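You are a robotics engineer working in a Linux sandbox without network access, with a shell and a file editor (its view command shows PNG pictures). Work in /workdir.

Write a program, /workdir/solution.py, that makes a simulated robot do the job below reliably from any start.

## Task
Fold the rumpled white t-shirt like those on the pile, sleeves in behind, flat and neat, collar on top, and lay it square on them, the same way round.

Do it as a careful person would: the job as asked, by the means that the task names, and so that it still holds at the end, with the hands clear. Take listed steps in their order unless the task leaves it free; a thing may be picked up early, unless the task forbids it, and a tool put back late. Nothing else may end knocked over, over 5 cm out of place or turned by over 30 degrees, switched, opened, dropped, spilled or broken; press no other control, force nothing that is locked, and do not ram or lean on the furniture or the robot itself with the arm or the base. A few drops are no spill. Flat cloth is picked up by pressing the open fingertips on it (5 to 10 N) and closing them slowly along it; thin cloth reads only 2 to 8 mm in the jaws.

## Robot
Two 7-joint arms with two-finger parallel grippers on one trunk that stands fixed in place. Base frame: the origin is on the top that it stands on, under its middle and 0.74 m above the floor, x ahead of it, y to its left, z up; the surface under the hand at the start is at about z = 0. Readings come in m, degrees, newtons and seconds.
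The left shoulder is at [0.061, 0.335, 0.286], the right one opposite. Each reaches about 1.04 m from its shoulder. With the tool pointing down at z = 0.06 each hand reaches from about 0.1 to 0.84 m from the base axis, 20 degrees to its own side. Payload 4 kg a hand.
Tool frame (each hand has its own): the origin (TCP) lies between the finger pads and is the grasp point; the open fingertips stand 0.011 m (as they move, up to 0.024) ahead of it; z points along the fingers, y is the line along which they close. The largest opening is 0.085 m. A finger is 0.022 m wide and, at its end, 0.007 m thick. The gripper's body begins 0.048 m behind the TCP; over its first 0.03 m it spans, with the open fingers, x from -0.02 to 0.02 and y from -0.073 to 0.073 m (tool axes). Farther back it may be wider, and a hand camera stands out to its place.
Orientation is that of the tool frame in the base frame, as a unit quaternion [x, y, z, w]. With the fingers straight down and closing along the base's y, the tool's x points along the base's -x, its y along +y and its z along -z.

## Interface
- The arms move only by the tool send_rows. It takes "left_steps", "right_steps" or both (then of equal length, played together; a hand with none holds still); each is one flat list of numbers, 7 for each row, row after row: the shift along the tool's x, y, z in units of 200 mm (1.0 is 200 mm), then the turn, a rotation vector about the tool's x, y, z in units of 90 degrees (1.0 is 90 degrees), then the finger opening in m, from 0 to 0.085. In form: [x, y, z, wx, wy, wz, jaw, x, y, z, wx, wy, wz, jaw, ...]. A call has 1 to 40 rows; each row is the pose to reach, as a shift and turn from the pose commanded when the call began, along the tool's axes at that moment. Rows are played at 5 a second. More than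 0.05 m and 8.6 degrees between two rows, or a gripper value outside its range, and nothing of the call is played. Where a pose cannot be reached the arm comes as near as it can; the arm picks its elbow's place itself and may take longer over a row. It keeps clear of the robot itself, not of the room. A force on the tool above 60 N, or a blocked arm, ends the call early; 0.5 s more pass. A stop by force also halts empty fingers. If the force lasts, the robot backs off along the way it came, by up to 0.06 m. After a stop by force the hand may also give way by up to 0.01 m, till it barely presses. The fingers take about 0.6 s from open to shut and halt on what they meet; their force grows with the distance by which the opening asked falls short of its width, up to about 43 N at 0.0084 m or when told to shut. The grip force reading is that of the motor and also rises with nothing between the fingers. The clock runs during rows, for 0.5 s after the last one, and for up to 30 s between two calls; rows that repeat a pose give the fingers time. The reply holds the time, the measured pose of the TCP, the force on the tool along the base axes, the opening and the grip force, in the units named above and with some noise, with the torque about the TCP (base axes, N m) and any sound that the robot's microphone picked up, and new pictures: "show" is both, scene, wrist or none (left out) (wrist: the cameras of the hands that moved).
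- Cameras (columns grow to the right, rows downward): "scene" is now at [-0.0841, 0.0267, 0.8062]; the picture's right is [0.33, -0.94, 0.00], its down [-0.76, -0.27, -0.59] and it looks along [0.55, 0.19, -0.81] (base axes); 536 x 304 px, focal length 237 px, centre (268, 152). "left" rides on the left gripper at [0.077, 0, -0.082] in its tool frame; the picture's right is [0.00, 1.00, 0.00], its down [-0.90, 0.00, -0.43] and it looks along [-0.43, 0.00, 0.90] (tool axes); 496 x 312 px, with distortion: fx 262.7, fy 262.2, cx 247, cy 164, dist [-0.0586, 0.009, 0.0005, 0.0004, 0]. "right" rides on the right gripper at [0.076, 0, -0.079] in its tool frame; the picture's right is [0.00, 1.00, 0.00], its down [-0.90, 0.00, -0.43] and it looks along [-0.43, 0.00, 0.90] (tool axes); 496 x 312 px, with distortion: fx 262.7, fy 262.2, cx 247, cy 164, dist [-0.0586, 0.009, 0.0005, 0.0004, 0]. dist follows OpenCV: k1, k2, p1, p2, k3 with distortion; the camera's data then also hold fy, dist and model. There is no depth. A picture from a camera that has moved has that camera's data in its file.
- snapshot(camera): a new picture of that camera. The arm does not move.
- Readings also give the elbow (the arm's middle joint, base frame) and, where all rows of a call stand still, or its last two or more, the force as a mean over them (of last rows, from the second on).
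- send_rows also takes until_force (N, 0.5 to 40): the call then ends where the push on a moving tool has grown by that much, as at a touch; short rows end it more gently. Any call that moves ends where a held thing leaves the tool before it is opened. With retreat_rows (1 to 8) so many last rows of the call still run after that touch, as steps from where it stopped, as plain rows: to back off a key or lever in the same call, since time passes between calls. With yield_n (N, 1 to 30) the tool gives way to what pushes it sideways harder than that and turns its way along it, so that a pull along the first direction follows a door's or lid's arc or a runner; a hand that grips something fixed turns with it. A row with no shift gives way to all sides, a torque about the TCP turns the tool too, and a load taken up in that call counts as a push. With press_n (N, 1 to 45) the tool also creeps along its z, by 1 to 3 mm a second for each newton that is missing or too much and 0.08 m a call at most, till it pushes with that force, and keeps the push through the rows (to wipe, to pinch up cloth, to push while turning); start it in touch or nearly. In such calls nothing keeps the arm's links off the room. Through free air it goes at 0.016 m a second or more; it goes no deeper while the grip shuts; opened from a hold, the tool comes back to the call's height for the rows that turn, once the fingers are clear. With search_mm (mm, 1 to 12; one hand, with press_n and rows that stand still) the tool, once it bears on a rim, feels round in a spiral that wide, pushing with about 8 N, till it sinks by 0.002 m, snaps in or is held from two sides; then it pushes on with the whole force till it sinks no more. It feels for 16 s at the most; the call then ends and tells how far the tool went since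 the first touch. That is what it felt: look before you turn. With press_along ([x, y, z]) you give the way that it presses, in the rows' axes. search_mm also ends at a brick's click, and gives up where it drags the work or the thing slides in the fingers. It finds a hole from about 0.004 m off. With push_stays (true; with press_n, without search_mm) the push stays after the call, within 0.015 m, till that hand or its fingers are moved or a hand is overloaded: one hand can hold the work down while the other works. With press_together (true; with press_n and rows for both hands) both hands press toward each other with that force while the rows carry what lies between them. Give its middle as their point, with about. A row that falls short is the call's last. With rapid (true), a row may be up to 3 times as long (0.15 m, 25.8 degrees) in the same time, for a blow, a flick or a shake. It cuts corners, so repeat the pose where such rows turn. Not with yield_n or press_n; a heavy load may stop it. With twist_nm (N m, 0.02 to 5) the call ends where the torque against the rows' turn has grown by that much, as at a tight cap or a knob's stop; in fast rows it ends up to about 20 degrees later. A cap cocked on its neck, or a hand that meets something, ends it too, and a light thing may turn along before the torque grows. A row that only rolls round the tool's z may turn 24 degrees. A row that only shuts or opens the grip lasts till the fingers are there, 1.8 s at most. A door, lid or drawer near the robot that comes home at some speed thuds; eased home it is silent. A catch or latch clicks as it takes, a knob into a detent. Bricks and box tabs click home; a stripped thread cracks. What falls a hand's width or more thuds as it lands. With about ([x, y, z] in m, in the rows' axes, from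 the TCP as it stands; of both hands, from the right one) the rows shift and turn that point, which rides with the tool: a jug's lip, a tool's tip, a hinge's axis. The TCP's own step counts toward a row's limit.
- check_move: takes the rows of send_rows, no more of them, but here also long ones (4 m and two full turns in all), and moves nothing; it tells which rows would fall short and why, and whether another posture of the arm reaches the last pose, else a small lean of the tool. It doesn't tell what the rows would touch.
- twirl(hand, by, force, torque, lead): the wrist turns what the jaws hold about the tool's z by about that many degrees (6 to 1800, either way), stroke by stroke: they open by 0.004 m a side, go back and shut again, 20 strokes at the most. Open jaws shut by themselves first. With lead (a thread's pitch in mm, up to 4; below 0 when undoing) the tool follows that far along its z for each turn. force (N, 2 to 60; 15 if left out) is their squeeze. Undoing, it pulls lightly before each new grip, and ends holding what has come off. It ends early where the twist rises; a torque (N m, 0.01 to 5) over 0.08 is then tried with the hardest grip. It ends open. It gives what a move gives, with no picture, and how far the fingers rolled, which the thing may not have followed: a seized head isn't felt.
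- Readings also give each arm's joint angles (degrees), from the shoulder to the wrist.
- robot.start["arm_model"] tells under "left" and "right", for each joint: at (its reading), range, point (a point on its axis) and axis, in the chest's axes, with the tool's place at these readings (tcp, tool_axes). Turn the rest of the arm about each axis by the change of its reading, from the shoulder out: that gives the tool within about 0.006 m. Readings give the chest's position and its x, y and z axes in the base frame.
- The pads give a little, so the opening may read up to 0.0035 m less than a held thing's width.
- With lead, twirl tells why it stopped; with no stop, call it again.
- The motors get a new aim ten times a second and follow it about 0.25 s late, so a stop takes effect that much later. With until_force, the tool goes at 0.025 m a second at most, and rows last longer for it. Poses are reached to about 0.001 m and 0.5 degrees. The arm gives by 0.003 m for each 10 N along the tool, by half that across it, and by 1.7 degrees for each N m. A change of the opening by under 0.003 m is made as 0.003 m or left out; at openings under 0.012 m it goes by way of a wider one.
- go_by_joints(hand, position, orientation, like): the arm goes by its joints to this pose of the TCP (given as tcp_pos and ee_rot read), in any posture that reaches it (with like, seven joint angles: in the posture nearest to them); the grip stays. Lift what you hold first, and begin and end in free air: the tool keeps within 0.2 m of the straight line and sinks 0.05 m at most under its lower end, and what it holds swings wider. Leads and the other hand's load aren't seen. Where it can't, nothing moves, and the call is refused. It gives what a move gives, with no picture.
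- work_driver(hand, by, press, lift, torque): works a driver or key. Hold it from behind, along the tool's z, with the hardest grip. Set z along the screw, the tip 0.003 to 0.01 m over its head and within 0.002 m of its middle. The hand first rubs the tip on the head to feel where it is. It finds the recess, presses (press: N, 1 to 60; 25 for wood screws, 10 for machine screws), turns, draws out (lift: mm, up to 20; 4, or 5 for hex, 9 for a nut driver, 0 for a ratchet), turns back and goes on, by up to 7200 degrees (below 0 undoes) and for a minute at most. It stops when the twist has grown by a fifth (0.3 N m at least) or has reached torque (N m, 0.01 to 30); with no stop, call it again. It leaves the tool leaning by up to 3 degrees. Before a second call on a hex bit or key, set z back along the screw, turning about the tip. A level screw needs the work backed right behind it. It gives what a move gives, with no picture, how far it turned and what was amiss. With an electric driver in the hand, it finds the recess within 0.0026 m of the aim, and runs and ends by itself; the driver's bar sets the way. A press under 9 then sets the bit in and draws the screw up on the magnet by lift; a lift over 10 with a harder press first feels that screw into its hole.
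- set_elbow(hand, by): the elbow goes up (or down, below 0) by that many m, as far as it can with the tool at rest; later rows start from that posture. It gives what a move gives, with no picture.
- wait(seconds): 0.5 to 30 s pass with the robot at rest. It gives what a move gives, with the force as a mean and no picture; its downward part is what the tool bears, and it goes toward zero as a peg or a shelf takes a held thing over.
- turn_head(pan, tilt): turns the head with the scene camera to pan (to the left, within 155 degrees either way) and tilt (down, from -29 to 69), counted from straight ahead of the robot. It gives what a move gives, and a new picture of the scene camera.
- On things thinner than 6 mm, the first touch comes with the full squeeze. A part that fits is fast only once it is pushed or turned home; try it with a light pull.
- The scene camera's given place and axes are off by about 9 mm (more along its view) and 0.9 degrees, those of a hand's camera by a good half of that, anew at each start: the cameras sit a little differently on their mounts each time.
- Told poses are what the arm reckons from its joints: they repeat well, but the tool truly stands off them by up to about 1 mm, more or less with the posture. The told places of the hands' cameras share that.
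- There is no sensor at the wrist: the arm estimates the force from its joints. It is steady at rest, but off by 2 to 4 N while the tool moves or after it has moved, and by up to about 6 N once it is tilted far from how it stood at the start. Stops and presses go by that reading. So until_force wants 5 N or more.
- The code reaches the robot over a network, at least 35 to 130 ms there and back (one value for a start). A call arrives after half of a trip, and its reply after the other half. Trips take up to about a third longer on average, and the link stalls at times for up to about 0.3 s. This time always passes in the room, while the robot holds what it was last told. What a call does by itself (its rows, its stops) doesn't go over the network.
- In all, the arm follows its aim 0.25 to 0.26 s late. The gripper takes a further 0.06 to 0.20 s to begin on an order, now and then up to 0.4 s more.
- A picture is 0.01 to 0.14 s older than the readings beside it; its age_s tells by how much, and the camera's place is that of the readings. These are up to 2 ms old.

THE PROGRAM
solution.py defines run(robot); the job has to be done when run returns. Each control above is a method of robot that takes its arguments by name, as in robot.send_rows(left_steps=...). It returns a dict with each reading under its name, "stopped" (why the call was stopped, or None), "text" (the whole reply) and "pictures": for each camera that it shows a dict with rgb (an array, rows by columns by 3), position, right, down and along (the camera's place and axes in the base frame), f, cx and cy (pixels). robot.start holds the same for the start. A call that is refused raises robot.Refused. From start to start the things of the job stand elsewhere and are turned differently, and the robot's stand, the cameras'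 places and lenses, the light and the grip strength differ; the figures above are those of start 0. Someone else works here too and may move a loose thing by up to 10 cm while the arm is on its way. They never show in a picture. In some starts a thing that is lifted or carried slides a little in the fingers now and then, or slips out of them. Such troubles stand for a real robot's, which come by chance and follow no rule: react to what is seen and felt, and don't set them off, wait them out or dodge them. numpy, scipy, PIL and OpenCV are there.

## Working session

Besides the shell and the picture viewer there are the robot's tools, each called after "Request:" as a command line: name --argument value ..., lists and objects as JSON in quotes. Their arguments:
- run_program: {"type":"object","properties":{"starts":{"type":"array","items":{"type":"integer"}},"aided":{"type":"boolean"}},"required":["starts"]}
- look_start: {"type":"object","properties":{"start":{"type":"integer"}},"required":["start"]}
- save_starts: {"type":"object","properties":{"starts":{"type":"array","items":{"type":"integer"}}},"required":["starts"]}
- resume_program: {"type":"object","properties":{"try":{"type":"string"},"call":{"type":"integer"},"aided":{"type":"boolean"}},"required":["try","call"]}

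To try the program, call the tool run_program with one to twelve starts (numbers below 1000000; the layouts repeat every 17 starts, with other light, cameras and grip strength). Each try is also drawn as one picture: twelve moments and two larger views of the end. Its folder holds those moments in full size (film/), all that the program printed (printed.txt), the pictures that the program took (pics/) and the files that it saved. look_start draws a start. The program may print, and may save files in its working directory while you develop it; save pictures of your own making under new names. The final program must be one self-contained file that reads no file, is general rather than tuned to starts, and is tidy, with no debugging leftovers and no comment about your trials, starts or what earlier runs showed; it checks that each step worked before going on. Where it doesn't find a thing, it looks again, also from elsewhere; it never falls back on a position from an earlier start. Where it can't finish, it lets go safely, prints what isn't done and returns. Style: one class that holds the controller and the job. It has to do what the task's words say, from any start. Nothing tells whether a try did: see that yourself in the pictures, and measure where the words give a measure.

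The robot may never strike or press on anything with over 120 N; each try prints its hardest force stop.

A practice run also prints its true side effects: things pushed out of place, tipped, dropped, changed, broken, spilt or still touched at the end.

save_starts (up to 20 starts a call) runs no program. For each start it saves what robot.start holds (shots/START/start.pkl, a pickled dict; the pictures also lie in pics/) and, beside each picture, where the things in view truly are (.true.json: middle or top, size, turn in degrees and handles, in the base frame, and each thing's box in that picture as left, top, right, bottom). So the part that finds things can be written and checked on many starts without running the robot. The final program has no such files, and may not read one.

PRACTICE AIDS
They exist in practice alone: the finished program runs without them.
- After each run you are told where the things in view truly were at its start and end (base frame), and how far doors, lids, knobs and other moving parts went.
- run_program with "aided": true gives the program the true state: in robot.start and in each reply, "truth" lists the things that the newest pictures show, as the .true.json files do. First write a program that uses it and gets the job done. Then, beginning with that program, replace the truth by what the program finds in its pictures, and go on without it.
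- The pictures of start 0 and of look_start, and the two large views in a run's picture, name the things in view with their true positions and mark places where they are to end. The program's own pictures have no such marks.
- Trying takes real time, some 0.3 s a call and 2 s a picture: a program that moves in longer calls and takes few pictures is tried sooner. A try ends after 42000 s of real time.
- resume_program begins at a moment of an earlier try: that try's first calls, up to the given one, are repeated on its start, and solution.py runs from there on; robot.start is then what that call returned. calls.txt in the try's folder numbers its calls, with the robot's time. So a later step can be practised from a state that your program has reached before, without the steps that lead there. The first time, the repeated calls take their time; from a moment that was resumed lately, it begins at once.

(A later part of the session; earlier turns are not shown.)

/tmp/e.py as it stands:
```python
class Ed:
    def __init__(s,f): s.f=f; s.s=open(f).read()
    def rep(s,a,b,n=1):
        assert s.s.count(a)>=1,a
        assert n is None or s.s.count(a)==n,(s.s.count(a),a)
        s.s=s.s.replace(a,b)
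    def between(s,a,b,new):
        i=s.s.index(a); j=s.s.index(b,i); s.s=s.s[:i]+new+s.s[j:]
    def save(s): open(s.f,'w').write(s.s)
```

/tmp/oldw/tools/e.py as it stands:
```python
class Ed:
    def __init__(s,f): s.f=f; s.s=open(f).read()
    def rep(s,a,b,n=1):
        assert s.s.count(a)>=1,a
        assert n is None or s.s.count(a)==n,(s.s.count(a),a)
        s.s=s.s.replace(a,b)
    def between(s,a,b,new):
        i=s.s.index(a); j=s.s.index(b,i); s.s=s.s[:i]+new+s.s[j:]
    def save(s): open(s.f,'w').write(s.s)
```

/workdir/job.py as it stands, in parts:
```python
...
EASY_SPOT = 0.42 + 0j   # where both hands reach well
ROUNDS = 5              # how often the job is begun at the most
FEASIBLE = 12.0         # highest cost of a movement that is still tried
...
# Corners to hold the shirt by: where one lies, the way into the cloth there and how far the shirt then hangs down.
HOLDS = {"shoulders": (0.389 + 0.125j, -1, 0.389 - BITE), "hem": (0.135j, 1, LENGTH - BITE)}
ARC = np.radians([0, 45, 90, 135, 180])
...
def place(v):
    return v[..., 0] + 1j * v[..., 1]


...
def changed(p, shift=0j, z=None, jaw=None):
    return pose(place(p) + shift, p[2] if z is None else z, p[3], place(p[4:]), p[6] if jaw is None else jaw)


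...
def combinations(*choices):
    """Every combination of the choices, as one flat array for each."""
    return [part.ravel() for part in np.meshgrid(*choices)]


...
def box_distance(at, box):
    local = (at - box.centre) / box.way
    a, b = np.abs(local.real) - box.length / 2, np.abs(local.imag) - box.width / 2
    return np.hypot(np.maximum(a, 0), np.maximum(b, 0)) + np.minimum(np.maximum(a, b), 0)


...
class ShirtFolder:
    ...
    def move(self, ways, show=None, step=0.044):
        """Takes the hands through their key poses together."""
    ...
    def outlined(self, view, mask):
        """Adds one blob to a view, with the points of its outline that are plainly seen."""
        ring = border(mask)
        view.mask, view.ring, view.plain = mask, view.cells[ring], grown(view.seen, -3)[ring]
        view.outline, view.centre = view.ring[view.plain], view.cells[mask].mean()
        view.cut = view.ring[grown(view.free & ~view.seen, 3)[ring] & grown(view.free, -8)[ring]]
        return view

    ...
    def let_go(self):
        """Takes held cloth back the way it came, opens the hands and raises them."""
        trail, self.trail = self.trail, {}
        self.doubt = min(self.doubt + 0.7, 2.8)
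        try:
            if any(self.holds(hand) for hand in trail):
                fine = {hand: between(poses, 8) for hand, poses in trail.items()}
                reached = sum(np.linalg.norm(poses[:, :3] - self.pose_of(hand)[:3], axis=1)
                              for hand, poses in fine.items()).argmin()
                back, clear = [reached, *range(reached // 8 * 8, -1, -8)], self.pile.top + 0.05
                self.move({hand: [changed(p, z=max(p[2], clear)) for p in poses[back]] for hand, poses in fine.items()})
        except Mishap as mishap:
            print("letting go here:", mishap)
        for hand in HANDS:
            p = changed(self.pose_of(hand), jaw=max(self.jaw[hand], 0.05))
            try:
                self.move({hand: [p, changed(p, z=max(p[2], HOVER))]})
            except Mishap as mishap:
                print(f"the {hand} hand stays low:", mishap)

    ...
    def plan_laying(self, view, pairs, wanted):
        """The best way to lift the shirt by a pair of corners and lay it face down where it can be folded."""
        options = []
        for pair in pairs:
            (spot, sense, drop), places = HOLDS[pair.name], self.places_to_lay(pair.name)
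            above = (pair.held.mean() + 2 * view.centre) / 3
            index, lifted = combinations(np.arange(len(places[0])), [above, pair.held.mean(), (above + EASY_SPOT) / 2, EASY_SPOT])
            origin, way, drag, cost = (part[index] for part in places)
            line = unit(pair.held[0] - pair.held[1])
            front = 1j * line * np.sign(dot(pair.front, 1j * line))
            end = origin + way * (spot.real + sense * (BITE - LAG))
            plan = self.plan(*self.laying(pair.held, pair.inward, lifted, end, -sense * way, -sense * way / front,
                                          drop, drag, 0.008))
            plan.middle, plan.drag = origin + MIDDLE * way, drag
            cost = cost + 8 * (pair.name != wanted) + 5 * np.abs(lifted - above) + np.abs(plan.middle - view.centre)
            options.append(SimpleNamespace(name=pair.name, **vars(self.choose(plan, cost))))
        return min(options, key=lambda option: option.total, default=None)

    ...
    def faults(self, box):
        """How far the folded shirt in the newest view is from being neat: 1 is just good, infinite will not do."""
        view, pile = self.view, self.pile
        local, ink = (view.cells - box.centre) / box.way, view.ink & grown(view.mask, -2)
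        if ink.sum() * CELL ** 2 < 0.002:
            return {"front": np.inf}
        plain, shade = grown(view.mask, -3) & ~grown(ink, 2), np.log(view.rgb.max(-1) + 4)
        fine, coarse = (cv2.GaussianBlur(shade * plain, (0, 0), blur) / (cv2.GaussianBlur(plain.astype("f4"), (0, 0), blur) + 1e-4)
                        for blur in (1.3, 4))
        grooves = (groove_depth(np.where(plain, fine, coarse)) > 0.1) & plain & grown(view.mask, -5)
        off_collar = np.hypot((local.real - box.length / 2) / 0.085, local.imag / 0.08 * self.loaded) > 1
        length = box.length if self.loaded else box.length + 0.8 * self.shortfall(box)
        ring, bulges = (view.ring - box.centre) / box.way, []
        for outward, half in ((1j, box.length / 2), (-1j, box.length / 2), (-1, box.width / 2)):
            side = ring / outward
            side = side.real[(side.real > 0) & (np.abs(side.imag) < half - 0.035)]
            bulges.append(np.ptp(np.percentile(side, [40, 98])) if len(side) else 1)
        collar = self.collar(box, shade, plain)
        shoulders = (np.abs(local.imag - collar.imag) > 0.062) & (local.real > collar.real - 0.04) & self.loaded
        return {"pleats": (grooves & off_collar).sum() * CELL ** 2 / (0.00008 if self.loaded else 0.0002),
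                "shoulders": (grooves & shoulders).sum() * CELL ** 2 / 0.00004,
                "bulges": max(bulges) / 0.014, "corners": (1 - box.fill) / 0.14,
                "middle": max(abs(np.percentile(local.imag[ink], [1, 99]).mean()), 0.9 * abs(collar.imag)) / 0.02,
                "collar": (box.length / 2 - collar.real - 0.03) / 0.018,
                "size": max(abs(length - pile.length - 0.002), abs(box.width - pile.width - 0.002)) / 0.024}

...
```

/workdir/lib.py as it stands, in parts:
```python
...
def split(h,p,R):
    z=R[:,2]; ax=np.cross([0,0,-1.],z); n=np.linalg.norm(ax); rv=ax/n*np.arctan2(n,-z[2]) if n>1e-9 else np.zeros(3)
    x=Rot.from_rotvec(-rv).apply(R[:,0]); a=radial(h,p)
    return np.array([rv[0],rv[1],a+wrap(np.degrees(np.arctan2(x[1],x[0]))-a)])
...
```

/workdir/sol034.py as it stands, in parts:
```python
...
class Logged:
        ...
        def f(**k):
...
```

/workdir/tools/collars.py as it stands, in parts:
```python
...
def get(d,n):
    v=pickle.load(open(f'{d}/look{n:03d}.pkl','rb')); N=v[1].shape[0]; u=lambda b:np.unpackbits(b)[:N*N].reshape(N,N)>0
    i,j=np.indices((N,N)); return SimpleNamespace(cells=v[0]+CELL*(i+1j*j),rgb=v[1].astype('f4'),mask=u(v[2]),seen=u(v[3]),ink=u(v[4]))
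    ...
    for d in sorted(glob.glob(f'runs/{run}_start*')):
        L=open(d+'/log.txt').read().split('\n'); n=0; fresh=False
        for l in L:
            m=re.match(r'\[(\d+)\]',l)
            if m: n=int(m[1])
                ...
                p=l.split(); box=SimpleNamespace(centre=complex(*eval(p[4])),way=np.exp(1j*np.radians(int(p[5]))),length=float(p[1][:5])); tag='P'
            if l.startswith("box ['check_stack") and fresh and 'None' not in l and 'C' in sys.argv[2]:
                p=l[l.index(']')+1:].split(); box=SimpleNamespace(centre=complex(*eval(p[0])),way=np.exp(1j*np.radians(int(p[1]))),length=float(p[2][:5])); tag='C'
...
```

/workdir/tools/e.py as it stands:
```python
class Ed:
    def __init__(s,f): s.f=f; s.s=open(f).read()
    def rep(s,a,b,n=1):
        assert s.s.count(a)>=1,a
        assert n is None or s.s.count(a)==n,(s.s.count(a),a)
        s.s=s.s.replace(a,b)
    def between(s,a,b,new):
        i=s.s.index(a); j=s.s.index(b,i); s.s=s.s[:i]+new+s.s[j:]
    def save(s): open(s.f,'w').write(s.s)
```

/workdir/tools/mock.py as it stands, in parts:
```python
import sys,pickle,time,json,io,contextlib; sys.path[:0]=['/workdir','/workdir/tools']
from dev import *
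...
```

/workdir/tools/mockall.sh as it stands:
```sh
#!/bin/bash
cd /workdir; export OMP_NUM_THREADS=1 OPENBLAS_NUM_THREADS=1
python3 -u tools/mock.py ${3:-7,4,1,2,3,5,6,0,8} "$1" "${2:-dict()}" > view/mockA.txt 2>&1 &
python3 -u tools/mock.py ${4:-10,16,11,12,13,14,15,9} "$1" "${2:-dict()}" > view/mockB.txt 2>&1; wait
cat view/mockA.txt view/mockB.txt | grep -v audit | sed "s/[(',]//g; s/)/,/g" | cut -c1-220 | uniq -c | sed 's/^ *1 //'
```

```bash
cd /workdir && cat > /tmp/ed3.py <<'EOF'
import sys; sys.path.insert(0,'tools')
from e import Ed
e=Ed('job.py')
e.rep('''                back, clear = [reached, *range(reached // 8 * 8, -1, -8)], self.pile.top + 0.05
                self.move({hand: [changed(p, z=max(p[2], clear)) for p in poses[back]] for hand, poses in fine.items()})
''','''                self.move({hand: [changed(p, z=max(p[2], 0.05 + self.pile.top * (box_distance(place(p), self.pile) < 0.04)))
                                  for p in poses[[reached, *range(reached // 8 * 8, -1, -8)]]] for hand, poses in fine.items()})
''')
e.rep("ROUNDS = 5 ","ROUNDS = 6 ")
e.save()
EOF
python3 /tmp/ed3.py; awk 'length>128{print FILENAME": "FNR": "length}' job.py; sed -n 608,812p job.py
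```

```text
job.py: 1298: 130
job.py: 1617: 131
        return np.concatenate(balls)

    def picture(self, camera):
        """The newest picture of a camera, with the camera's place corrected."""
        picture, (right, down) = self.now["pictures"][camera], self.camera_shifts.get(camera, (0, 0))
        return {**picture, "position": np.dot([1, right, down], [picture[name] for name in ("position", "right", "down")])}

    @staticmethod
    def flattened(picture, cells, z):
        """A picture as it maps onto a level plane, and where it reaches."""
        rays = vector(cells, z) - picture["position"]
        depth = np.maximum(rays @ picture["along"], 1e-3)
        x, y = rays @ picture["right"] / depth, rays @ picture["down"] / depth
        k1, k2, p1, p2, k3 = picture.get("dist", np.zeros(5))
        r2 = np.minimum(x * x + y * y, 2.5)
        gain = 1 + r2 * (k1 + r2 * (k2 + r2 * k3))
        u = picture["cx"] + picture["f"] * (x * gain + 2 * p1 * x * y + p2 * (r2 + 2 * x * x))
        v = picture["cy"] + picture.get("fy", picture["f"]) * (y * gain + p1 * (r2 + 2 * y * y) + 2 * p2 * x * y)
        rows, columns = picture["rgb"].shape[:2]
        inside = (u > 1) & (u < columns - 2) & (v > 1) & (v < rows - 2)
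        rgb = cv2.remap(np.asarray(picture["rgb"]), u.astype("f4"), v.astype("f4"), cv2.INTER_LINEAR)
        return rgb.astype("f4"), inside

    def top_view(self, camera, cells, z=0.004, with_pile=True, bare=True):
        """The newest picture of a camera as seen from above, sorted into table (sampled where bare), cloth and print."""
        picture = self.picture(camera)
        rgb, seen = self.flattened(picture, cells, z)
        eye, balls = np.asarray(picture["position"]), self.hiders(camera)
        rays = vector(cells[1::3, 1::3], z) - eye
        along = (rays / np.linalg.norm(rays, axis=-1, keepdims=True)) @ (balls[:, :3] - eye).T
        hidden = ((along > 0) & (((balls[:, :3] - eye) ** 2).sum(1) - along ** 2 < balls[:, 3] ** 2)).any(-1)
        seen &= cv2.resize(hidden.astype("f4"), cells.shape) < 0.3
        if camera != "scene" and eye[2] > 0.35:
            self.refine_edges(picture, cells, seen)
        free = self.room(cells, with_pile) > 0.01 if self.edges else np.abs(cells) < 0.35
        off_pile = np.ones(cells.shape)
        if self.pile and with_pile:
            off_pile = box_distance(cells + (place(eye) - cells) * self.pile.top / eye[2], self.pile)
        on_pile, seen = seen & (off_pile < -0.012), seen & (off_pile > 0.008)
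        logs = np.log(cv2.GaussianBlur(rgb, (0, 0), 0.7) + 4)
        tint = logs[..., 0] - logs[..., 2] + 1.5j * (logs[..., 1] - (logs[..., 0] + logs[..., 2]) / 2)
        table = seen & free & bare if (seen & free & bare).any() else np.ones_like(seen)
        table = table & (np.abs(tint.real - np.percentile(tint.real[table], 80)) < 0.1)
        tint = tint - np.median(tint.real[table]) - 1j * np.median(tint.imag[table])
        tint[(rgb[..., 0] > 250) & (rgb[..., 2] < 242) & (np.abs(tint.real + 0.175) < 0.175) & (tint.imag > -0.05)] = 0
        tint[rgb.min(-1) > 245] = WHITE
        seen &= (logs.max(-1) > np.median(logs.max(-1)[table]) - 1.3) | ~free
        off_line = np.abs(tint - np.clip(tint.real / WHITE.real, -0.2, 1.25) * WHITE)
        return SimpleNamespace(cells=cells, rgb=rgb, tint=tint, free=free, visible=seen, seen=seen & free,
                               cloth=np.abs(tint) > 0.21, ink=off_line > 0.17, vacated=on_pile & (np.abs(tint) < 0.12),
                               slant=np.where(seen, np.abs(cells - place(eye)) / eye[2], 9))

    @staticmethod
    def merged(views):
        """One top view that has each cell from the picture that sees it best."""
        best = np.argmin([view.slant for view in views], axis=0)
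        rows, columns = np.indices(best.shape)
        return SimpleNamespace(**{name: np.array([vars(view)[name] for view in views])[best, rows, columns]
                                  for name in vars(views[0])})

    @staticmethod
    def blobs(view, least=0.004):
        """The masks of the pieces of cloth in a top view, largest first."""
        cell = abs(view.cells[1, 0] - view.cells[0, 0])
        mask = grown(grown(grown(view.cloth & view.seen, -1), 3), -2)
        labels, count = ndimage.label(ndimage.binary_fill_holes(mask))
        masks = [labels == i + 1 for i in range(count)]
        masks = [m for m in masks if m.sum() * cell ** 2 > least and grown(m, -round(0.022 / cell)).any()]
        return sorted(masks, key=lambda m: -m.sum())

    def pan_round(self, pans):
        views = []
        for pan in pans:
            self.now = self.robot.turn_head(pan=pan, tilt=58)
            views.append(self.top_view("scene", grid(0.2, 1.15, 0.005), 0.0))
        return views

    @staticmethod
    def warmth(rgb, bare):
        """About 1 on the table, less on the floor and near 0 on walls and cloth, whatever the light's colour."""
        colours = rgb[bare]
        red, _, blue = np.median(colours[colours[:, 0] >= np.median(colours[:, 0])], axis=0)
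        return cv2.GaussianBlur(np.maximum(2.7 * rgb[..., 0] / red - 1.7 * rgb[..., 2] / blue, 0), (0, 0), 1)

    def find_table(self):
        """Finds the four edges of the table, and which of them run along a wall."""
        view = self.merged(self.pan_round((-120, -60, 120, 60, 0)))
        warmth = np.where(grown(view.visible, -2), self.warmth(view.rgb, view.seen & ~view.cloth), np.nan)
        outward, sideways = np.arange(0.03, 1.3, 0.005), np.arange(-1, 1, 0.02)

        def steps(way):
            profile = sample(warmth, view.cells, way * (outward[:, None] + 1j * sideways))
            inner, outer = profile[:-6], profile[6:]
            step = np.clip(np.log((inner + 0.2) / (outer + 0.2)), -0.1, 0.35) - 0.08
            return ndimage.gaussian_filter1d(np.nan_to_num(step * np.clip(4 * inner - 1.8, 0, 1)), 2, axis=0)

        ways = max((np.exp(1j * np.radians(angle + np.arange(0, 360, 90))) for angle in range(90)),
                   key=lambda four: sum(steps(way).sum(1).max() for way in four))
        maps, distances = [steps(way) for way in ways], np.ones(4)
        for i in np.tile(np.argsort([-one.sum(1).max() for one in maps]), 2):
            score = maps[i][:, (sideways > -distances[i - 1]) & (sideways < distances[(i + 1) % 4])].sum(1)
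            distances[i] = outward[3 + np.argmax(score / (1 + outward[3:-3]))] if score.max() > 1.2 else 1.2
        gaps = distances[:, None, None] - dot(view.cells, ways[:, None, None])
        for i in range(4):
            beyond = view.visible & (gaps[i] < -0.02) & (gaps[i] > -0.15) & (np.delete(gaps, i, 0).min(0) > 0)
            self.edges.append((ways[i], distances[i], not beyond.any() or (view.tint.real[beyond] < -0.15).mean() > 0.45))

    def check_walls(self):
        """Looks with a hand camera at the foot of each wall that the arms will work near."""
        for normal, distance, is_wall in list(self.edges):
            spots = normal * (distance - 0.17 + 1j * np.arange(-1, 1, 0.05))
            reach = np.abs(spots[:, None] - list(BASE.values())).min(1)
            spots = spots[(spots.real > 0.25) & (np.abs(reach - 0.52) < 0.1) & (self.room(spots) > 0.1)]
            if is_wall and len(spots):
                spot = spots[np.abs(spots).argmin()]
                self.top_view(self.watch(spot, 0.5), grid(spot, 0.5))

    def refine_edges(self, picture, cells, seen):
        """Moves the table's edges to where a hand camera, which is the more exact, shows them."""
        rgb, bare = self.flattened(picture, cells, 0.0)[0], seen & (self.room(cells) > 0.03)
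        if bare.sum() < 2000:
            return
        tint = rgb[..., 0] / (rgb[..., 2] + 1)
        warmth = self.warmth(rgb, bare & (tint >= np.median(tint[bare])))
        seen = np.pad(seen[1:-1, 1:-1], 1)
        offsets, below = np.arange(-0.05, 0.05, 0.002), place(np.asarray(picture["position"]))
        for i, (normal, distance, is_wall) in enumerate(self.edges):
            lines = normal * (distance + offsets + 1j * (dot(below, 1j * normal) + np.arange(-0.4, 0.4, 0.01))[:, None])
            usable = ((sample(seen, cells, lines, 0) > 0).all(1) & (self.room(lines[:, 0]) > 0.03)
                      & (np.abs(lines[:, 0] - below) < 0.4))
            profile = sample(warmth, cells, lines[usable])
            drop = profile[:, :-6] - profile[:, 6:]
            found = offsets[3 + drop.argmax(1)][drop.max(1) > 0.22 * profile.max(1)]
            if len(found) >= max(20, usable.sum() / 2) and np.ptp(np.percentile(found, [25, 75])) < 0.01:
                self.edges[i] = normal, distance + np.median(found), is_wall

    def likely_places(self):
        """Where cloth may lie: what the head camera shows, then all over the table."""
        view = self.merged(self.pan_round((-45, 45, 0)))
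        yield from (view.cells[mask].mean() for mask in self.blobs(view, 0.006))
        spots = grid(0.25, 0.9, 0.3).ravel()
        yield from (spot for spot in sorted(spots, key=lambda s: abs(s - 0.35))
                    if self.room(spot, False) > 0 and min(abs(spot - base) for base in BASE.values()) < 0.8)

    @staticmethod
    def eye_pose(camera, height, heading, tilt=0.0):
        """The pose that puts a hand's camera over a place, looking down or tilted along the heading."""
        lean = tilt + np.radians(19)
        return pose(camera + heading * (0.082 * np.sin(lean) - 0.077 * np.cos(lean)),
                    height - 0.082 * np.cos(lean) - 0.077 * np.sin(lean), np.angle(heading), heading * lean, 0.085)

    def viewpoint(self, hand, eye, target):
        """The cost of taking a hand to a pose with the other one out of sight, and the postures for it."""
        q = self.follow(hand, self.posture(hand, eye), np.array([eye, eye]))[-1]
        park, cost = self.parking(OTHER[hand], q[None], target)
        return cost + self.strain(hand, q, eye)[0], {hand: q, OTHER[hand]: park}

    def shoot_from(self, hand, goals):
        self.travel(goals)
        self.move({hand: [changed(self.pose_of(hand), jaw=0.085)]}, "wrist")

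    def watch(self, target, height, hands=HANDS):
        """Brings a hand's camera over a place and takes a picture; returns that hand."""
        options = []
        for hand, farther, aside in product(hands, (0, 0.06, 0.12), (0, 0.11j, -0.11j)):
            spot = target + aside * unit(target - BASE[hand])
            out, distance = unit(spot - BASE[hand]), abs(spot - BASE[hand])
            reach = np.clip(distance, 0.39, 0.66) + farther
            eye = self.eye_pose(BASE[hand] + out * reach, height, out, np.arctan2(distance - reach, height))
            cost, goals = self.viewpoint(hand, eye, target)
            cost += 8 * farther + 40 * abs(aside) + over(abs(distance - 0.48), 0.18, 0.1)
            cost += abs(place(eye) - place(self.pose_of(hand)))
            options.append((cost + self.random.normal(0, self.doubt), hand, goals))
        for _, hand, goals in sorted(options, key=lambda option: option[0])[:9]:
            with suppress(NoWay):
                self.shoot_from(hand, goals)
                return hand
        raise Mishap("no camera can be brought there")

    def calibrate(self, hand, target):
        """Finds how far a hand's camera is off, from two pictures taken at one spot near a target, half a turn apart."""
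        spots = target + grid(0, 0.36, 0.09).ravel()
        out = unit(spots - BASE[hand])
        off = (target - spots) / out
        eyes = self.eye_pose(spots[:, None], 0.46, out[:, None] * np.array([1j, -1j]))
        cost = self.strain(hand, self.posture(hand, eyes), eyes)[0].sum(1) + (off.real / 0.2) ** 2 + (off.imag / 0.1) ** 2
        best = np.argmin(cost + over(0.38, np.abs(spots - BASE[hand]), 0.05))
        cells, details = grid(spots[best], 0.4), []
        for eye in eyes[best]:
            self.shoot_from(hand, self.viewpoint(hand, eye, spots[best])[1])
            view = self.top_view(hand, cells, with_pile=False)
            shade = np.log(view.rgb[..., 2] + 4)
            detail = np.clip(cv2.GaussianBlur(shade, (0, 0), 1) - cv2.GaussianBlur(shade, (0, 0), 4), -0.1, 0.1)
            details.append((detail, grown(view.visible, -8) & (self.room(cells, False) > -0.02)))
        (first, seen), (last, also_seen) = details
        shared = (grown(seen, -14) & also_seen)[14:-14, 14:-14].astype("f4")
        scores = cv2.matchTemplate(first, last[14:-14, 14:-14], cv2.TM_CCORR_NORMED, mask=shared)
        shift = complex(*np.subtract(np.unravel_index(scores.argmax(), scores.shape), 14)) * CELL / 2
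        if scores.max() > 0.5 and abs(shift) < 0.017:
            self.camera_shifts[hand] = [dot(shift, place(np.asarray(self.picture(hand)[axis]))) for axis in ("right", "down")]

    def calibrate_cameras(self):
        for hand in HANDS:
            if hand not in self.camera_shifts:
                with self.recovering():
```

```bash
cd /workdir && cat > /tmp/ed4.py <<'EOF'
import sys; sys.path.insert(0,'tools')
from e import Ed
e=Ed('job.py')
e.rep('''        fine, coarse = (cv2.GaussianBlur(shade * plain, (0, 0), blur) / (cv2.GaussianBlur(plain.astype("f4"), (0, 0), blur) + 1e-4)
                        for blur in (1.3, 4))
''','''        fine, coarse = (cv2.GaussianBlur(shade * plain, (0, 0), blur)
                        / (cv2.GaussianBlur(plain.astype("f4"), (0, 0), blur) + 1e-4) for blur in (1.3, 4))
''')
e.rep('''            index, lifted = combinations(np.arange(len(places[0])), [above, pair.held.mean(), (above + EASY_SPOT) / 2, EASY_SPOT])
''','''            lifts = [above, pair.held.mean(), (above + EASY_SPOT) / 2, EASY_SPOT]
            index, lifted = combinations(np.arange(len(places[0])), lifts)
''')
e.save()
EOF
python3 /tmp/ed4.py; cat > /tmp/chk.py <<'EOF'
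import sys,glob,re,cv2,numpy as np
sys.path.insert(0,'/workdir'); sys.path.insert(0,'/workdir/tools')
from job import *
from collars import get
j=ShirtFolder.__new__(ShirtFolder); j.pile=SimpleNamespace(length=0.219,width=0.185)
for d in sorted(glob.glob('runs/034_start*')):
    n=0; out=[]
    for l in open(d+'/log.txt'):
        m=re.match(r'\[(\d+)\]',l)
        if m: n=int(m[1])
        if l.startswith("box ['check_stack") and 'None' not in l:
            p=l[l.index(']')+1:].split(); box=SimpleNamespace(centre=complex(*eval(p[0])),way=np.exp(1j*np.radians(int(p[1]))),length=float(p[2][:5]),width=float(p[2][6:]),fill=float(p[6]))
            try: v=get(d,n)
            except Exception: continue
            v.free=v.seen; j.view=j.outlined(v,v.mask); j.loaded=True; f=j.faults(box); w=max(f,key=f.get); out.append(f'{n}:{w[:4]}{f[w]:.2f}')
            j.loaded=False; assert j.faults(box).get('shoulders',0)==0
    print(d[-3:],*out)
EOF
python3 /tmp/chk.py; bash tools/mockall.sh "[('D',1)]" "dict(fault=1)" 4,0 16,3
```

```text
528 229:shou7.19 510:shou4.22 525:shou2.66
529 167:corn0.79 181:corn0.79
531
532 139:midd0.45
534 772:corn0.71 795:corn0.71
535 298:midd0.72
536 173:corn0.64 186:corn0.64
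537 153:shou1.88
538 199:bulg1.12 339:midd0.86 353:midd0.75
540 169:plea1.88 373:plea2.66 592:midd0.45 617:corn0.50
541 186:corn0.71 209:corn0.64 406:midd0.74 429:plea0.94
542 206:corn0.71 228:corn0.71
costs [_out 1.8, n_up 10.9, _out 2.4, n_up 10.9, down 7.5, down 3.8, down 6.8, ides 2.8, ides 3.6, half 2.0, PUSH 0.0, PUSH 0.0, arry 2.3, _out 2.5, PUSH 0.0, PUSH 0.0, _out 3.5, n_up 9.7, down 7.9, ides 2.6, ides 6.4, h
== 4 D 1 cpu 143 sim 696 active 193 carries 19 max 12.3
   not good enough: mock
costs [_out 0.3, n_up 4.3, down 7.9, down 5.1, ides 0.4, ides 0.2, half 2.8, PUSH 0.0, PUSH 0.0, arry 1.5, _out 0.7, PUSH 0.0, PUSH 0.1, _out 0.5, n_up 3.6, down 1.8, down 4.2, ides 0.4, ides 0.2, half 2.8, PUSH 0.0, PUS
== 0 D 1 cpu 181 sim 770 active 170 carries 17 max 7.8
   not good enough: mock
costs [_out 0.5, n_up 12.1, n_up 12.1, n_up 12.1, _out 1.1, n_up 6.1, down 7.5, ides 1.9, ides 3.9, half 0.9, arry 1.7, _out 0.4, _out 0.5, n_up 12.1, n_up 12.1, n_up 12.1, _out 0.6, n_up 11.7, down 8.1, ides 1.9, ides 3
== 16 D 1 cpu 132 sim 641 active 170 carries 23 max 11.1
      3    trying again: the arms cannot do that there
   not good enough: mock
      3    trying again: the arms cannot do that there
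costs [_out 0.1, n_up 0.1, down 0.6, down 1.7, ides 0.0, ides 0.0, half 1.6, PUSH 6.5, arry 2.1, _out 0.2, PUSH 0.0, _out 0.1, n_up 0.3, down 0.6, down 1.7, ides 0.0, ides 0.0, half 1.6, PUSH 6.5, arry 1.9, PUSH 1.6,]
== 3 D 1 cpu 175 sim 713 active 162 carries 17 max 2.7
   not good enough: mock
```

```bash
cd /workdir && cp job.py old_job11.py && cp job.py solution.py && python3 -c "import solution" && grep -nE "open\(|pickle|truth|import os|import sys" solution.py
```

```text
(no output)
```

Request:
run_program --starts '[544,545,547,548,549,550,551,552,554,556,557,560]'

```text
start 544: the program ran to its end; ended at 573 s after 196 calls; force stops 0; side effects: none; picture: runs/035_start544/film.png
truly, at the start (base frame, m): white printed t-shirt middle [0.438, 0.297, 0.024], its own corners (two of the hem, then the upper outer ends) [[0.456, 0.322, 0.001], [0.431, 0.317, 0.001], [0.415, 0.248, 0.001], [0.399, 0.37, 0.007]], the middle of its top edge [0.477, 0.251, 0.01], 23% lying open; folded t-shirt middle [0.504, 0.668, 0.031], turned -133.0 degrees; folded t-shirt middle [0.514, 0.664, 0.01], turned -136.0 degrees
truly, at the end (base frame, m): white printed t-shirt middle [0.487, 0.676, 0.055], its own corners (two of the hem, then the upper outer ends) [[0.574, 0.658, 0.056], [0.534, 0.617, 0.062], [0.484, 0.661, 0.068], [0.51, 0.691, 0.057]], the middle of its top edge [0.555, 0.617, 0.043], 27% lying open; folded t-shirt middle [0.495, 0.663, 0.031], turned -128.0 degrees; folded t-shirt middle [0.506, 0.664, 0.01], turned -128.0 degrees

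start 545: the program ran to its end; ended at 521 s after 178 calls; force stops 0; side effects: none; picture: runs/035_start545/film.png
truly, at the start (base frame, m): white printed t-shirt middle [0.186, 0.13, 0.024], its own corners (two of the hem, then the upper outer ends) [[0.21, 0.149, 0.001], [0.185, 0.151, 0.001], [0.151, 0.089, 0.001], [0.167, 0.21, 0.007]], the middle of its top edge [0.211, 0.075, 0.01], 23% lying open; folded t-shirt middle [0.323, 0.424, 0.031], turned -129.0 degrees; folded t-shirt middle [0.337, 0.421, 0.01], turned -132.0 degrees
truly, at the end (base frame, m): white printed t-shirt middle [0.315, 0.437, 0.054], its own corners (two of the hem, then the upper outer ends) [[0.397, 0.394, 0.052], [0.353, 0.34, 0.048], [0.355, 0.426, 0.047], [0.298, 0.407, 0.055]], the middle of its top edge [0.397, 0.382, 0.049], 27% lying open; folded t-shirt middle [0.321, 0.427, 0.031], turned -131.0 degrees; folded t-shirt middle [0.325, 0.421, 0.01], turned -132.0 degrees

start 547: the program ran to its end; ended at 2453 s after 788 calls; force stops 0; side effects: none; picture: runs/035_start547/film.png
truly, at the start (base frame, m): white printed t-shirt middle [0.239, -0.055, 0.024], its own corners (two of the hem, then the upper outer ends) [[0.227, -0.027, 0.001], [0.218, -0.051, 0.001], [0.269, -0.101, 0.001], [0.156, -0.052, 0.007]], the middle of its top edge [0.299, -0.046, 0.01], 23% lying open; folded t-shirt middle [0.247, 0.23, 0.031], turned -89.0 degrees; folded t-shirt middle [0.257, 0.233, 0.01], turned -92.0 degrees
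truly, at the end (base frame, m): white printed t-shirt middle [0.231, 0.239, 0.055], its own corners (two of the hem, then the upper outer ends) [[0.308, 0.28, 0.051], [0.288, 0.175, 0.05], [0.255, 0.191, 0.055], [0.228, 0.308, 0.051]], the middle of its top edge [0.334, 0.245, 0.043], 27% lying open; folded t-shirt middle [0.246, 0.227, 0.031], turned -88.0 degrees; folded t-shirt middle [0.253, 0.228, 0.01], turned -89.0 degrees
trying again: the cloth was not caught
not good enough: the folded shirt is not neat (pleats)
not good enough: the folded shirt is not neat (pleats)
not good enough: the folded shirt is not neat (bulges)
trying again: the cloth has moved
trying again: the cloth has moved
trying again: the cloth has moved
trying again: too few layers were caught
not good enough: the folded shirt is not neat (shoulders)

start 548: the program ran to its end; ended at 1841 s after 574 calls; force stops 0; side effects: none; picture: runs/035_start548/film.png
truly, at the start (base frame, m): white printed t-shirt middle [0.169, -0.139, 0.024], its own corners (two of the hem, then the upper outer ends) [[0.191, -0.161, 0.001], [0.19, -0.136, 0.001], [0.124, -0.11, 0.001], [0.246, -0.11, 0.007]], the middle of its top edge [0.118, -0.171, 0.01], 23% lying open; folded t-shirt middle [0.466, -0.284, 0.031], turned 139.0 degrees; folded t-shirt middle [0.462, -0.297, 0.01], turned 137.0 degrees
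truly, at the end (base frame, m): white printed t-shirt middle [0.472, -0.274, 0.055], its own corners (two of the hem, then the upper outer ends) [[0.461, -0.354, 0.051], [0.378, -0.3, 0.059], [0.402, -0.251, 0.051], [0.494, -0.298, 0.059]], the middle of its top edge [0.407, -0.342, 0.043], 28% lying open; folded t-shirt middle [0.466, -0.284, 0.031], turned 139.0 degrees; folded t-shirt middle [0.462, -0.297, 0.01], turned 137.0 degrees
not good enough: the folded shirt is not neat (overhang)
trying again: the arms would fall short
trying again: the arms would fall short
trying again: the arms cannot do that there
not good enough: the folded shirt is not neat (pleats)
not good enough: the folded shirt is not neat (pleats)

start 549: the program ran to its end; ended at 495 s after 150 calls; force stops 0; side effects: none; picture: runs/035_start549/film.png
truly, at the start (base frame, m): white printed t-shirt middle [0.338, -0.287, 0.024], its own corners (two of the hem, then the upper outer ends) [[0.366, -0.3, 0.001], [0.356, -0.277, 0.001], [0.285, -0.274, 0.001], [0.402, -0.235, 0.007]], the middle of its top edge [0.3, -0.334, 0.01], 23% lying open; folded t-shirt middle [0.649, -0.372, 0.031], turned 128.0 degrees
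truly, at the end (base frame, m): white printed t-shirt middle [0.66, -0.369, 0.057], its own corners (two of the hem, then the upper outer ends) [[0.596, -0.439, 0.059], [0.566, -0.415, 0.053], [0.665, -0.37, 0.047], [0.693, -0.373, 0.067]], the middle of its top edge [0.571, -0.414, 0.056], 23% lying open; folded t-shirt middle [0.649, -0.372, 0.031], turned 128.0 degrees; folded t-shirt middle [0.64, -0.377, 0.01], turned 126.0 degrees

start 550: the program ran to its end; ended at 3526 s after 1088 calls; force stops 0; side effects: none; picture: runs/035_start550/film.png
truly, at the start (base frame, m): white printed t-shirt middle [0.28, 0.376, 0.024], its own corners (two of the hem, then the upper outer ends) [[0.299, 0.4, 0.001], [0.274, 0.396, 0.001], [0.255, 0.328, 0.001], [0.244, 0.45, 0.007]], the middle of its top edge [0.317, 0.328, 0.01], 23% lying open; folded t-shirt middle [0.456, 0.645, 0.031], turned -135.0 degrees; folded t-shirt middle [0.465, 0.64, 0.01], turned -138.0 degrees
truly, at the end (base frame, m): white printed t-shirt middle [0.439, 0.648, 0.056], its own corners (two of the hem, then the upper outer ends) [[0.535, 0.632, 0.063], [0.492, 0.584, 0.058], [0.423, 0.601, 0.051], [0.509, 0.714, 0.054]], the middle of its top edge [0.51, 0.577, 0.043], 26% lying open; folded t-shirt middle [0.443, 0.641, 0.031], turned -130.0 degrees; folded t-shirt middle [0.451, 0.637, 0.01], turned -131.0 degrees
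not good enough: the folded shirt is not neat (pleats)
trying again: the right hand cannot get there: it found no way there; nothing moved
trying again: an arm would come too near a wall
trying again: a move ended early: stopped in row 10 (left hand): the held thing left the tool; the commanded pose is now the measured one
trying again: the arms have no clear way there
trying again: the arms cannot do that there
trying again: the arms cannot do that there
trying again: the arms cannot do that there
trying again: the arms cannot do that there
trying again: the arms cannot do that there
trying again: the arms cannot do that there
trying again: the arms cannot do that there
trying again: the arms cannot do that there
trying again: the arms cannot do that there
not good enough: the folded shirt could not be taken to the pile

start 551: the program ran to its end; ended at 1248 s after 392 calls; force stops 0; side effects: none; picture: runs/035_start551/film.png
truly, at the start (base frame, m): white printed t-shirt middle [0.337, 0.493, 0.024], its own corners (two of the hem, then the upper outer ends) [[0.355, 0.517, 0.001], [0.33, 0.513, 0.001], [0.313, 0.444, 0.001], [0.299, 0.566, 0.007]], the middle of its top edge [0.375, 0.446, 0.01], 23% lying open; folded t-shirt middle [0.466, 0.739, 0.031], turned -134.0 degrees; folded t-shirt middle [0.476, 0.734, 0.01], turned -137.0 degrees
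truly, at the end (base frame, m): white printed t-shirt middle [0.446, 0.742, 0.055], its own corners (two of the hem, then the upper outer ends) [[0.517, 0.711, 0.053], [0.514, 0.696, 0.051], [0.435, 0.68, 0.051], [0.503, 0.782, 0.05]], the middle of its top edge [0.524, 0.677, 0.043], 25% lying open; folded t-shirt middle [0.456, 0.736, 0.031], turned -128.0 degrees; folded t-shirt middle [0.468, 0.735, 0.01], turned -128.0 degrees
trying again: a move ended early: stopped in row 5 (left hand): the held thing left the tool; the commanded pose is now the measured one
trying again: no camera can be brought there
trying again: no camera can be brought there
trying again: no camera can be brought there
trying again: no camera can be brought there
trying again: no camera can be brought there
trying again: no camera can be brought there
trying again: no camera can be brought there
trying again: no camera can be brought there

start 552: the program ran to its end; ended at 854 s after 272 calls; force stops 0; side effects: none; picture: runs/035_start552/film.png
truly, at the start (base frame, m): white printed t-shirt middle [0.269, -0.186, 0.024], its own corners (two of the hem, then the upper outer ends) [[0.297, -0.199, 0.001], [0.287, -0.176, 0.001], [0.216, -0.174, 0.001], [0.332, -0.133, 0.007]], the middle of its top edge [0.232, -0.234, 0.01], 23% lying open; folded t-shirt middle [0.579, -0.279, 0.031], turned 131.0 degrees; folded t-shirt middle [0.571, -0.285, 0.01], turned 128.0 degrees
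truly, at the end (base frame, m): white printed t-shirt middle [0.589, -0.27, 0.056], its own corners (two of the hem, then the upper outer ends) [[0.528, -0.331, 0.056], [0.516, -0.314, 0.058], [0.534, -0.217, 0.053], [0.656, -0.335, 0.051]], the middle of its top edge [0.507, -0.325, 0.043], 24% lying open; folded t-shirt middle [0.579, -0.279, 0.031], turned 131.0 degrees; folded t-shirt middle [0.571, -0.285, 0.01], turned 128.0 degrees
not good enough: the folded shirt is not neat (bulges)
trying again: a move was refused: row 1 steps farther than a row can; nothing moved

start 554: the program ran to its end; ended at 1563 s after 491 calls; force stops 0; side effects: none; picture: runs/035_start554/film.png
truly, at the start (base frame, m): white printed t-shirt middle [0.176, -0.136, 0.024], its own corners (two of the hem, then the upper outer ends) [[0.203, -0.151, 0.001], [0.195, -0.127, 0.001], [0.125, -0.118, 0.001], [0.244, -0.089, 0.007]], the middle of its top edge [0.134, -0.179, 0.01], 23% lying open; folded t-shirt middle [0.482, -0.257, 0.031], turned 132.0 degrees; folded t-shirt middle [0.475, -0.264, 0.01], turned 129.0 degrees
truly, at the end (base frame, m): white printed t-shirt middle [0.489, -0.251, 0.054], its own corners (two of the hem, then the upper outer ends) [[0.445, -0.339, 0.053], [0.399, -0.288, 0.05], [0.433, -0.183, 0.056], [0.464, -0.249, 0.058]], the middle of its top edge [0.412, -0.319, 0.043], 26% lying open; folded t-shirt middle [0.482, -0.257, 0.031], turned 132.0 degrees; folded t-shirt middle [0.475, -0.264, 0.01], turned 129.0 degrees
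trying again: the arms cannot do that there
trying again: the arms cannot do that there
trying again: the arms cannot do that there
trying again: the arms would fall short
trying again: the arms would fall short
not good enough: the folded shirt is not neat (shoulders)
trying again: the arms would fall short
trying again: the arms would fall short
trying again: the arms cannot do that there

start 556: the program ran to its end; ended at 1091 s after 363 calls; force stops 0; side effects: none; picture: runs/035_start556/film.png
truly, at the start (base frame, m): white printed t-shirt middle [0.334, -0.286, 0.024], its own corners (two of the hem, then the upper outer ends) [[0.357, -0.306, 0.001], [0.354, -0.281, 0.001], [0.286, -0.26, 0.001], [0.409, -0.252, 0.007]], the middle of its top edge [0.285, -0.322, 0.01], 23% lying open; folded t-shirt middle [0.647, -0.345, 0.031], turned 144.0 degrees; folded t-shirt middle [0.647, -0.361, 0.01], turned 141.0 degrees
truly, at the end (base frame, m): white printed t-shirt middle [0.66, -0.336, 0.056], its own corners (two of the hem, then the upper outer ends) [[0.613, -0.425, 0.056], [0.591, -0.411, 0.061], [0.614, -0.328, 0.056], [0.717, -0.363, 0.056]], the middle of its top edge [0.609, -0.422, 0.059], 25% lying open; folded t-shirt middle [0.651, -0.342, 0.031], turned 146.0 degrees; folded t-shirt middle [0.65, -0.351, 0.01], turned 145.0 degrees
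trying again: the right hand cannot get there: it found no way there; nothing moved
trying again: the cloth has moved
trying again: the cloth has moved
trying again: the arms cannot do that there
trying again: the arms cannot do that there
trying again: the arms cannot do that there
trying again: the arms cannot do that there
not good enough: the folded shirt is not neat (overhang)

start 557: the program ran to its end; ended at 689 s after 228 calls; force stops 0; side effects: none; picture: runs/035_start557/film.png
truly, at the start (base frame, m): white printed t-shirt middle [0.378, 0.344, 0.024], its own corners (two of the hem, then the upper outer ends) [[0.395, 0.37, 0.001], [0.371, 0.364, 0.001], [0.358, 0.294, 0.001], [0.335, 0.415, 0.007]], the middle of its top edge [0.42, 0.3, 0.01], 23% lying open; folded t-shirt middle [0.493, 0.684, 0.031], turned -134.0 degrees; folded t-shirt middle [0.502, 0.679, 0.01], turned -137.0 degrees
truly, at the end (base frame, m): white printed t-shirt middle [0.477, 0.688, 0.056], its own corners (two of the hem, then the upper outer ends) [[0.566, 0.627, 0.049], [0.536, 0.592, 0.052], [0.435, 0.662, 0.055], [0.492, 0.736, 0.059]], the middle of its top edge [0.559, 0.624, 0.062], 25% lying open; folded t-shirt middle [0.484, 0.683, 0.031], turned -131.0 degrees; folded t-shirt middle [0.491, 0.679, 0.01], turned -131.0 degrees

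start 560: the program ran to its end; ended at 795 s after 254 calls; force stops 0; side effects: none; picture: runs/035_start560/film.png
truly, at the start (base frame, m): white printed t-shirt middle [0.207, -0.087, 0.024], its own corners (two of the hem, then the upper outer ends) [[0.23, -0.108, 0.001], [0.228, -0.083, 0.001], [0.161, -0.059, 0.001], [0.284, -0.056, 0.007]], the middle of its top edge [0.157, -0.121, 0.01], 23% lying open; folded t-shirt middle [0.523, -0.25, 0.031], turned 144.0 degrees; folded t-shirt middle [0.523, -0.266, 0.01], turned 141.0 degrees
truly, at the end (base frame, m): white printed t-shirt middle [0.53, -0.239, 0.055], its own corners (two of the hem, then the upper outer ends) [[0.496, -0.317, 0.052], [0.484, -0.299, 0.049], [0.456, -0.21, 0.056], [0.519, -0.239, 0.047]], the middle of its top edge [0.471, -0.327, 0.043], 26% lying open; folded t-shirt middle [0.523, -0.25, 0.031], turned 144.0 degrees; folded t-shirt middle [0.523, -0.266, 0.01], turned 141.0 degrees
trying again: the arms cannot do that there
trying again: the arms cannot do that there
trying again: the arms cannot do that there
trying again: the arms cannot do that there
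trying again: the arms cannot do that there
trying again: the arms cannot do that there
```

```bash
cd /workdir && cmp job.py solution.py && echo same; ls runs/035_start544 runs/035_start544/film | head -40; ls runs/035_start544/pics | tail -6; tail -5 runs/035_start544/calls.txt | cut -c1-200; cat tools/ends.py | cut -c1-250
```

```text
same
runs/035_start544:
calls.txt
film
film.png
pics
printed.txt
solution.py

runs/035_start544/film:
00_0s.png
01_10s.png
02_34s.png
03_52s.png
04_82s.png
05_115s.png
06_159s.png
07_215s.png
08_298s.png
09_373s.png
10_489s.png
11_573s.png
223_left.json
223_left.png
229_left.json
229_left.png
231_left.json
231_left.png
192 564.6 s send_rows
193 566.2 s send_rows
194 570.7 s go_by_joints
195 571.5 s send_rows
196 572.8 s send_rows
# ends.py RUN tag starts... : rectified or cropped close-ups of the final stack
import sys,glob,pickle,cv2,numpy as np
sys.path.insert(0,'/workdir')
from job import *
run,tag=sys.argv[1:3]; T=[]
for s in sys.argv[3:]:
    for t in tag.split(','):
        fs=sorted(glob.glob(f'runs/{run}_start{s}/v*_end_{t}.pkl'),key=lambda f:int(f.split('/v')[-1].split('_')[0]))
        if not fs: T.append(np.zeros((330,400,3),'u1')); continue
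        p,pile=pickle.load(open(fs[-1],'rb'))
        rgb=np.asarray(p['rgb']); P=np.array([pile['centre'].real,pile['centre'].imag,0.05])-np.array(p['position'])
        d=P@np.array(p['along']); u=p['cx']+p['f']*(P@np.array(p['right']))/d; v=p['cy']+p['f']*(P@np.array(p['down']))/d
        w=p['f']*0.34/d; k=400/w
        im=cv2.warpAffine(rgb,np.array([[k,0,200-k*u],[0,k,165-k*v]]),(400,330),flags=cv2.INTER_CUBIC)[...,::-1].copy()
        cv2.putText(im,f'{s} {t}',(3,14),0,0.5,(0,0,255),1); T.append(im)
cols=4
while len(T)%cols: T.append(T[0]*0)
cv2.imwrite('view/s.png',np.vstack([np.hstack(T[i:i+cols]) for i in range(0,len(T),cols)]))
```

View /workdir/runs/035_start544/film.png

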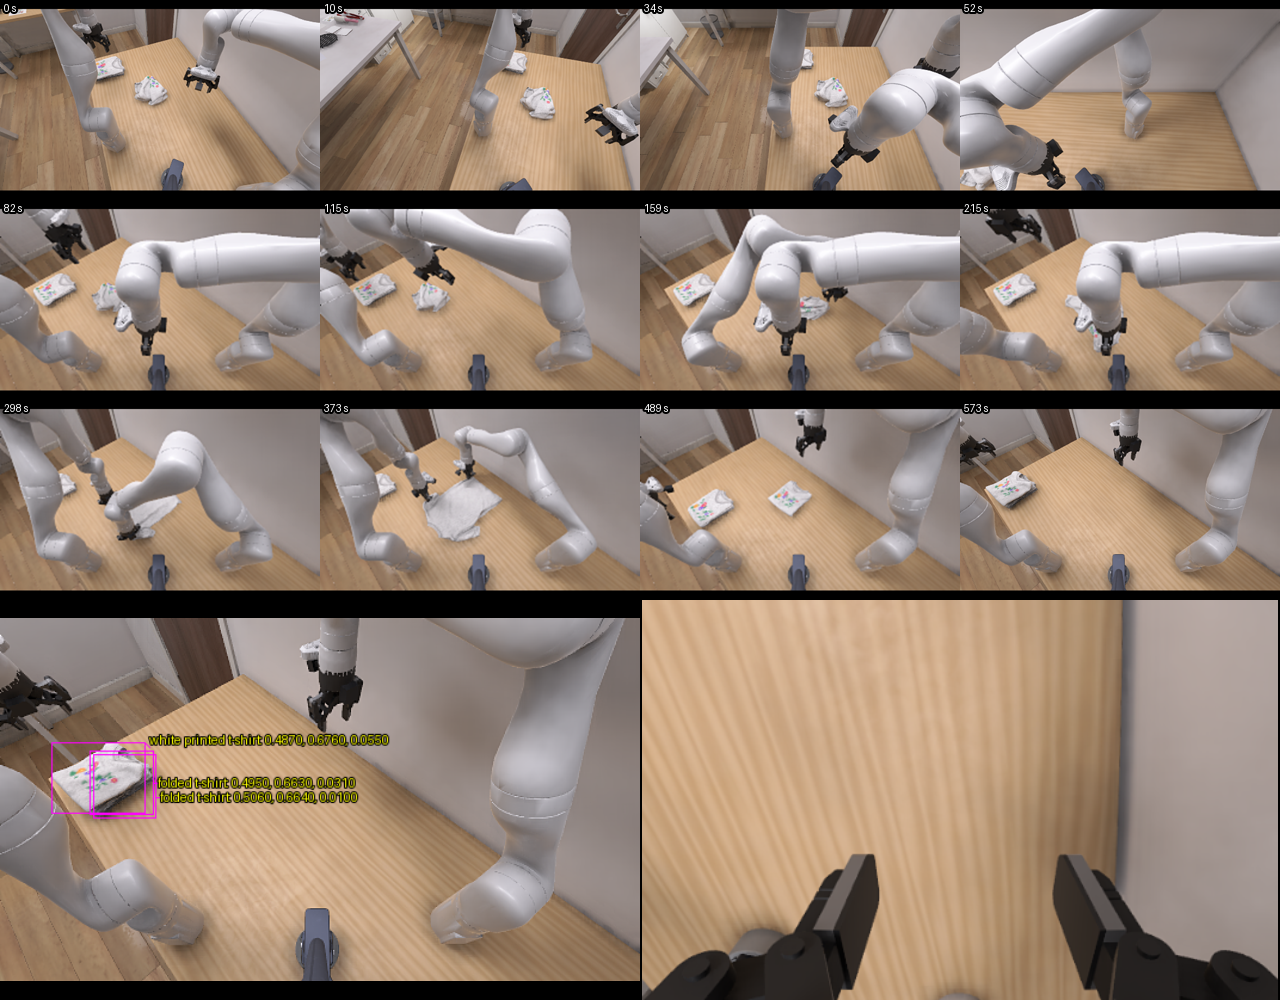

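```bash
cd /workdir && cat runs/035_start544/pics/231_left.json | cut -c1-700; echo; cat runs/035_start544/printed.txt | head -5 | cut -c1-200; cat tools/collars.py | head -20 | cut -c1-220
```

```text
{"position": [0.4933, 0.6608, 0.4201], "right": [0.6082, -0.7937, -0.0033], "down": [-0.7887, -0.6048, 0.1106], "along": [-0.0897, -0.0646, -0.9939], "f": 262.7, "cx": 247.0, "cy": 164.0, "fy": 262.2, "dist": [-0.0586, 0.009, 0.0005, 0.0004, 0], "model": "radial", "age_s": 0.11}

import sys,glob,re,cv2,numpy as np,pickle
sys.path.insert(0,'/workdir')
from job import *
def get(d,n):
    v=pickle.load(open(f'{d}/look{n:03d}.pkl','rb')); N=v[1].shape[0]; u=lambda b:np.unpackbits(b)[:N*N].reshape(N,N)>0
    i,j=np.indices((N,N)); return SimpleNamespace(cells=v[0]+CELL*(i+1j*j),rgb=v[1].astype('f4'),mask=u(v[2]),seen=u(v[3]),ink=u(v[4]))
def collar(view,box):
    shade=np.log(view.rgb.max(-1)+4)
    lines=np.minimum(cv2.GaussianBlur(shade,(0,0),2.5)-cv2.GaussianBlur(shade,(0,0),0.8),0.04)*(grown(view.mask,-3)&~grown(view.ink,3))
    low,across,half,deep,skew=(p[:,None] for p in combinations(box.length/2-np.arange(0.035,0.09,0.0025),np.arange(-0.045,0.046,0.0025),np.arange(0.046,0.067,0.005),[0.045,0.06],[-0.2,0,0.2]))
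    t=np.linspace(-1.2,1.2,31)
    arcs=low+1j*across+(deep*(1-np.cos(t))+1j*half*np.sin(t))*np.exp(1j*skew)
    score=sample(lines,view.cells,box.centre+box.way*arcs).mean(1); b=score.argmax()
    return arcs[b],score[b],(low+1j*across+0.6*deep*np.exp(1j*skew))[b,0]
if __name__=='__main__':
  T=[]
  for run in sys.argv[1].split(','):
    for d in sorted(glob.glob(f'runs/{run}_start*')):
        L=open(d+'/log.txt').read().split('\n'); n=0; fresh=False
        for l in L:
```

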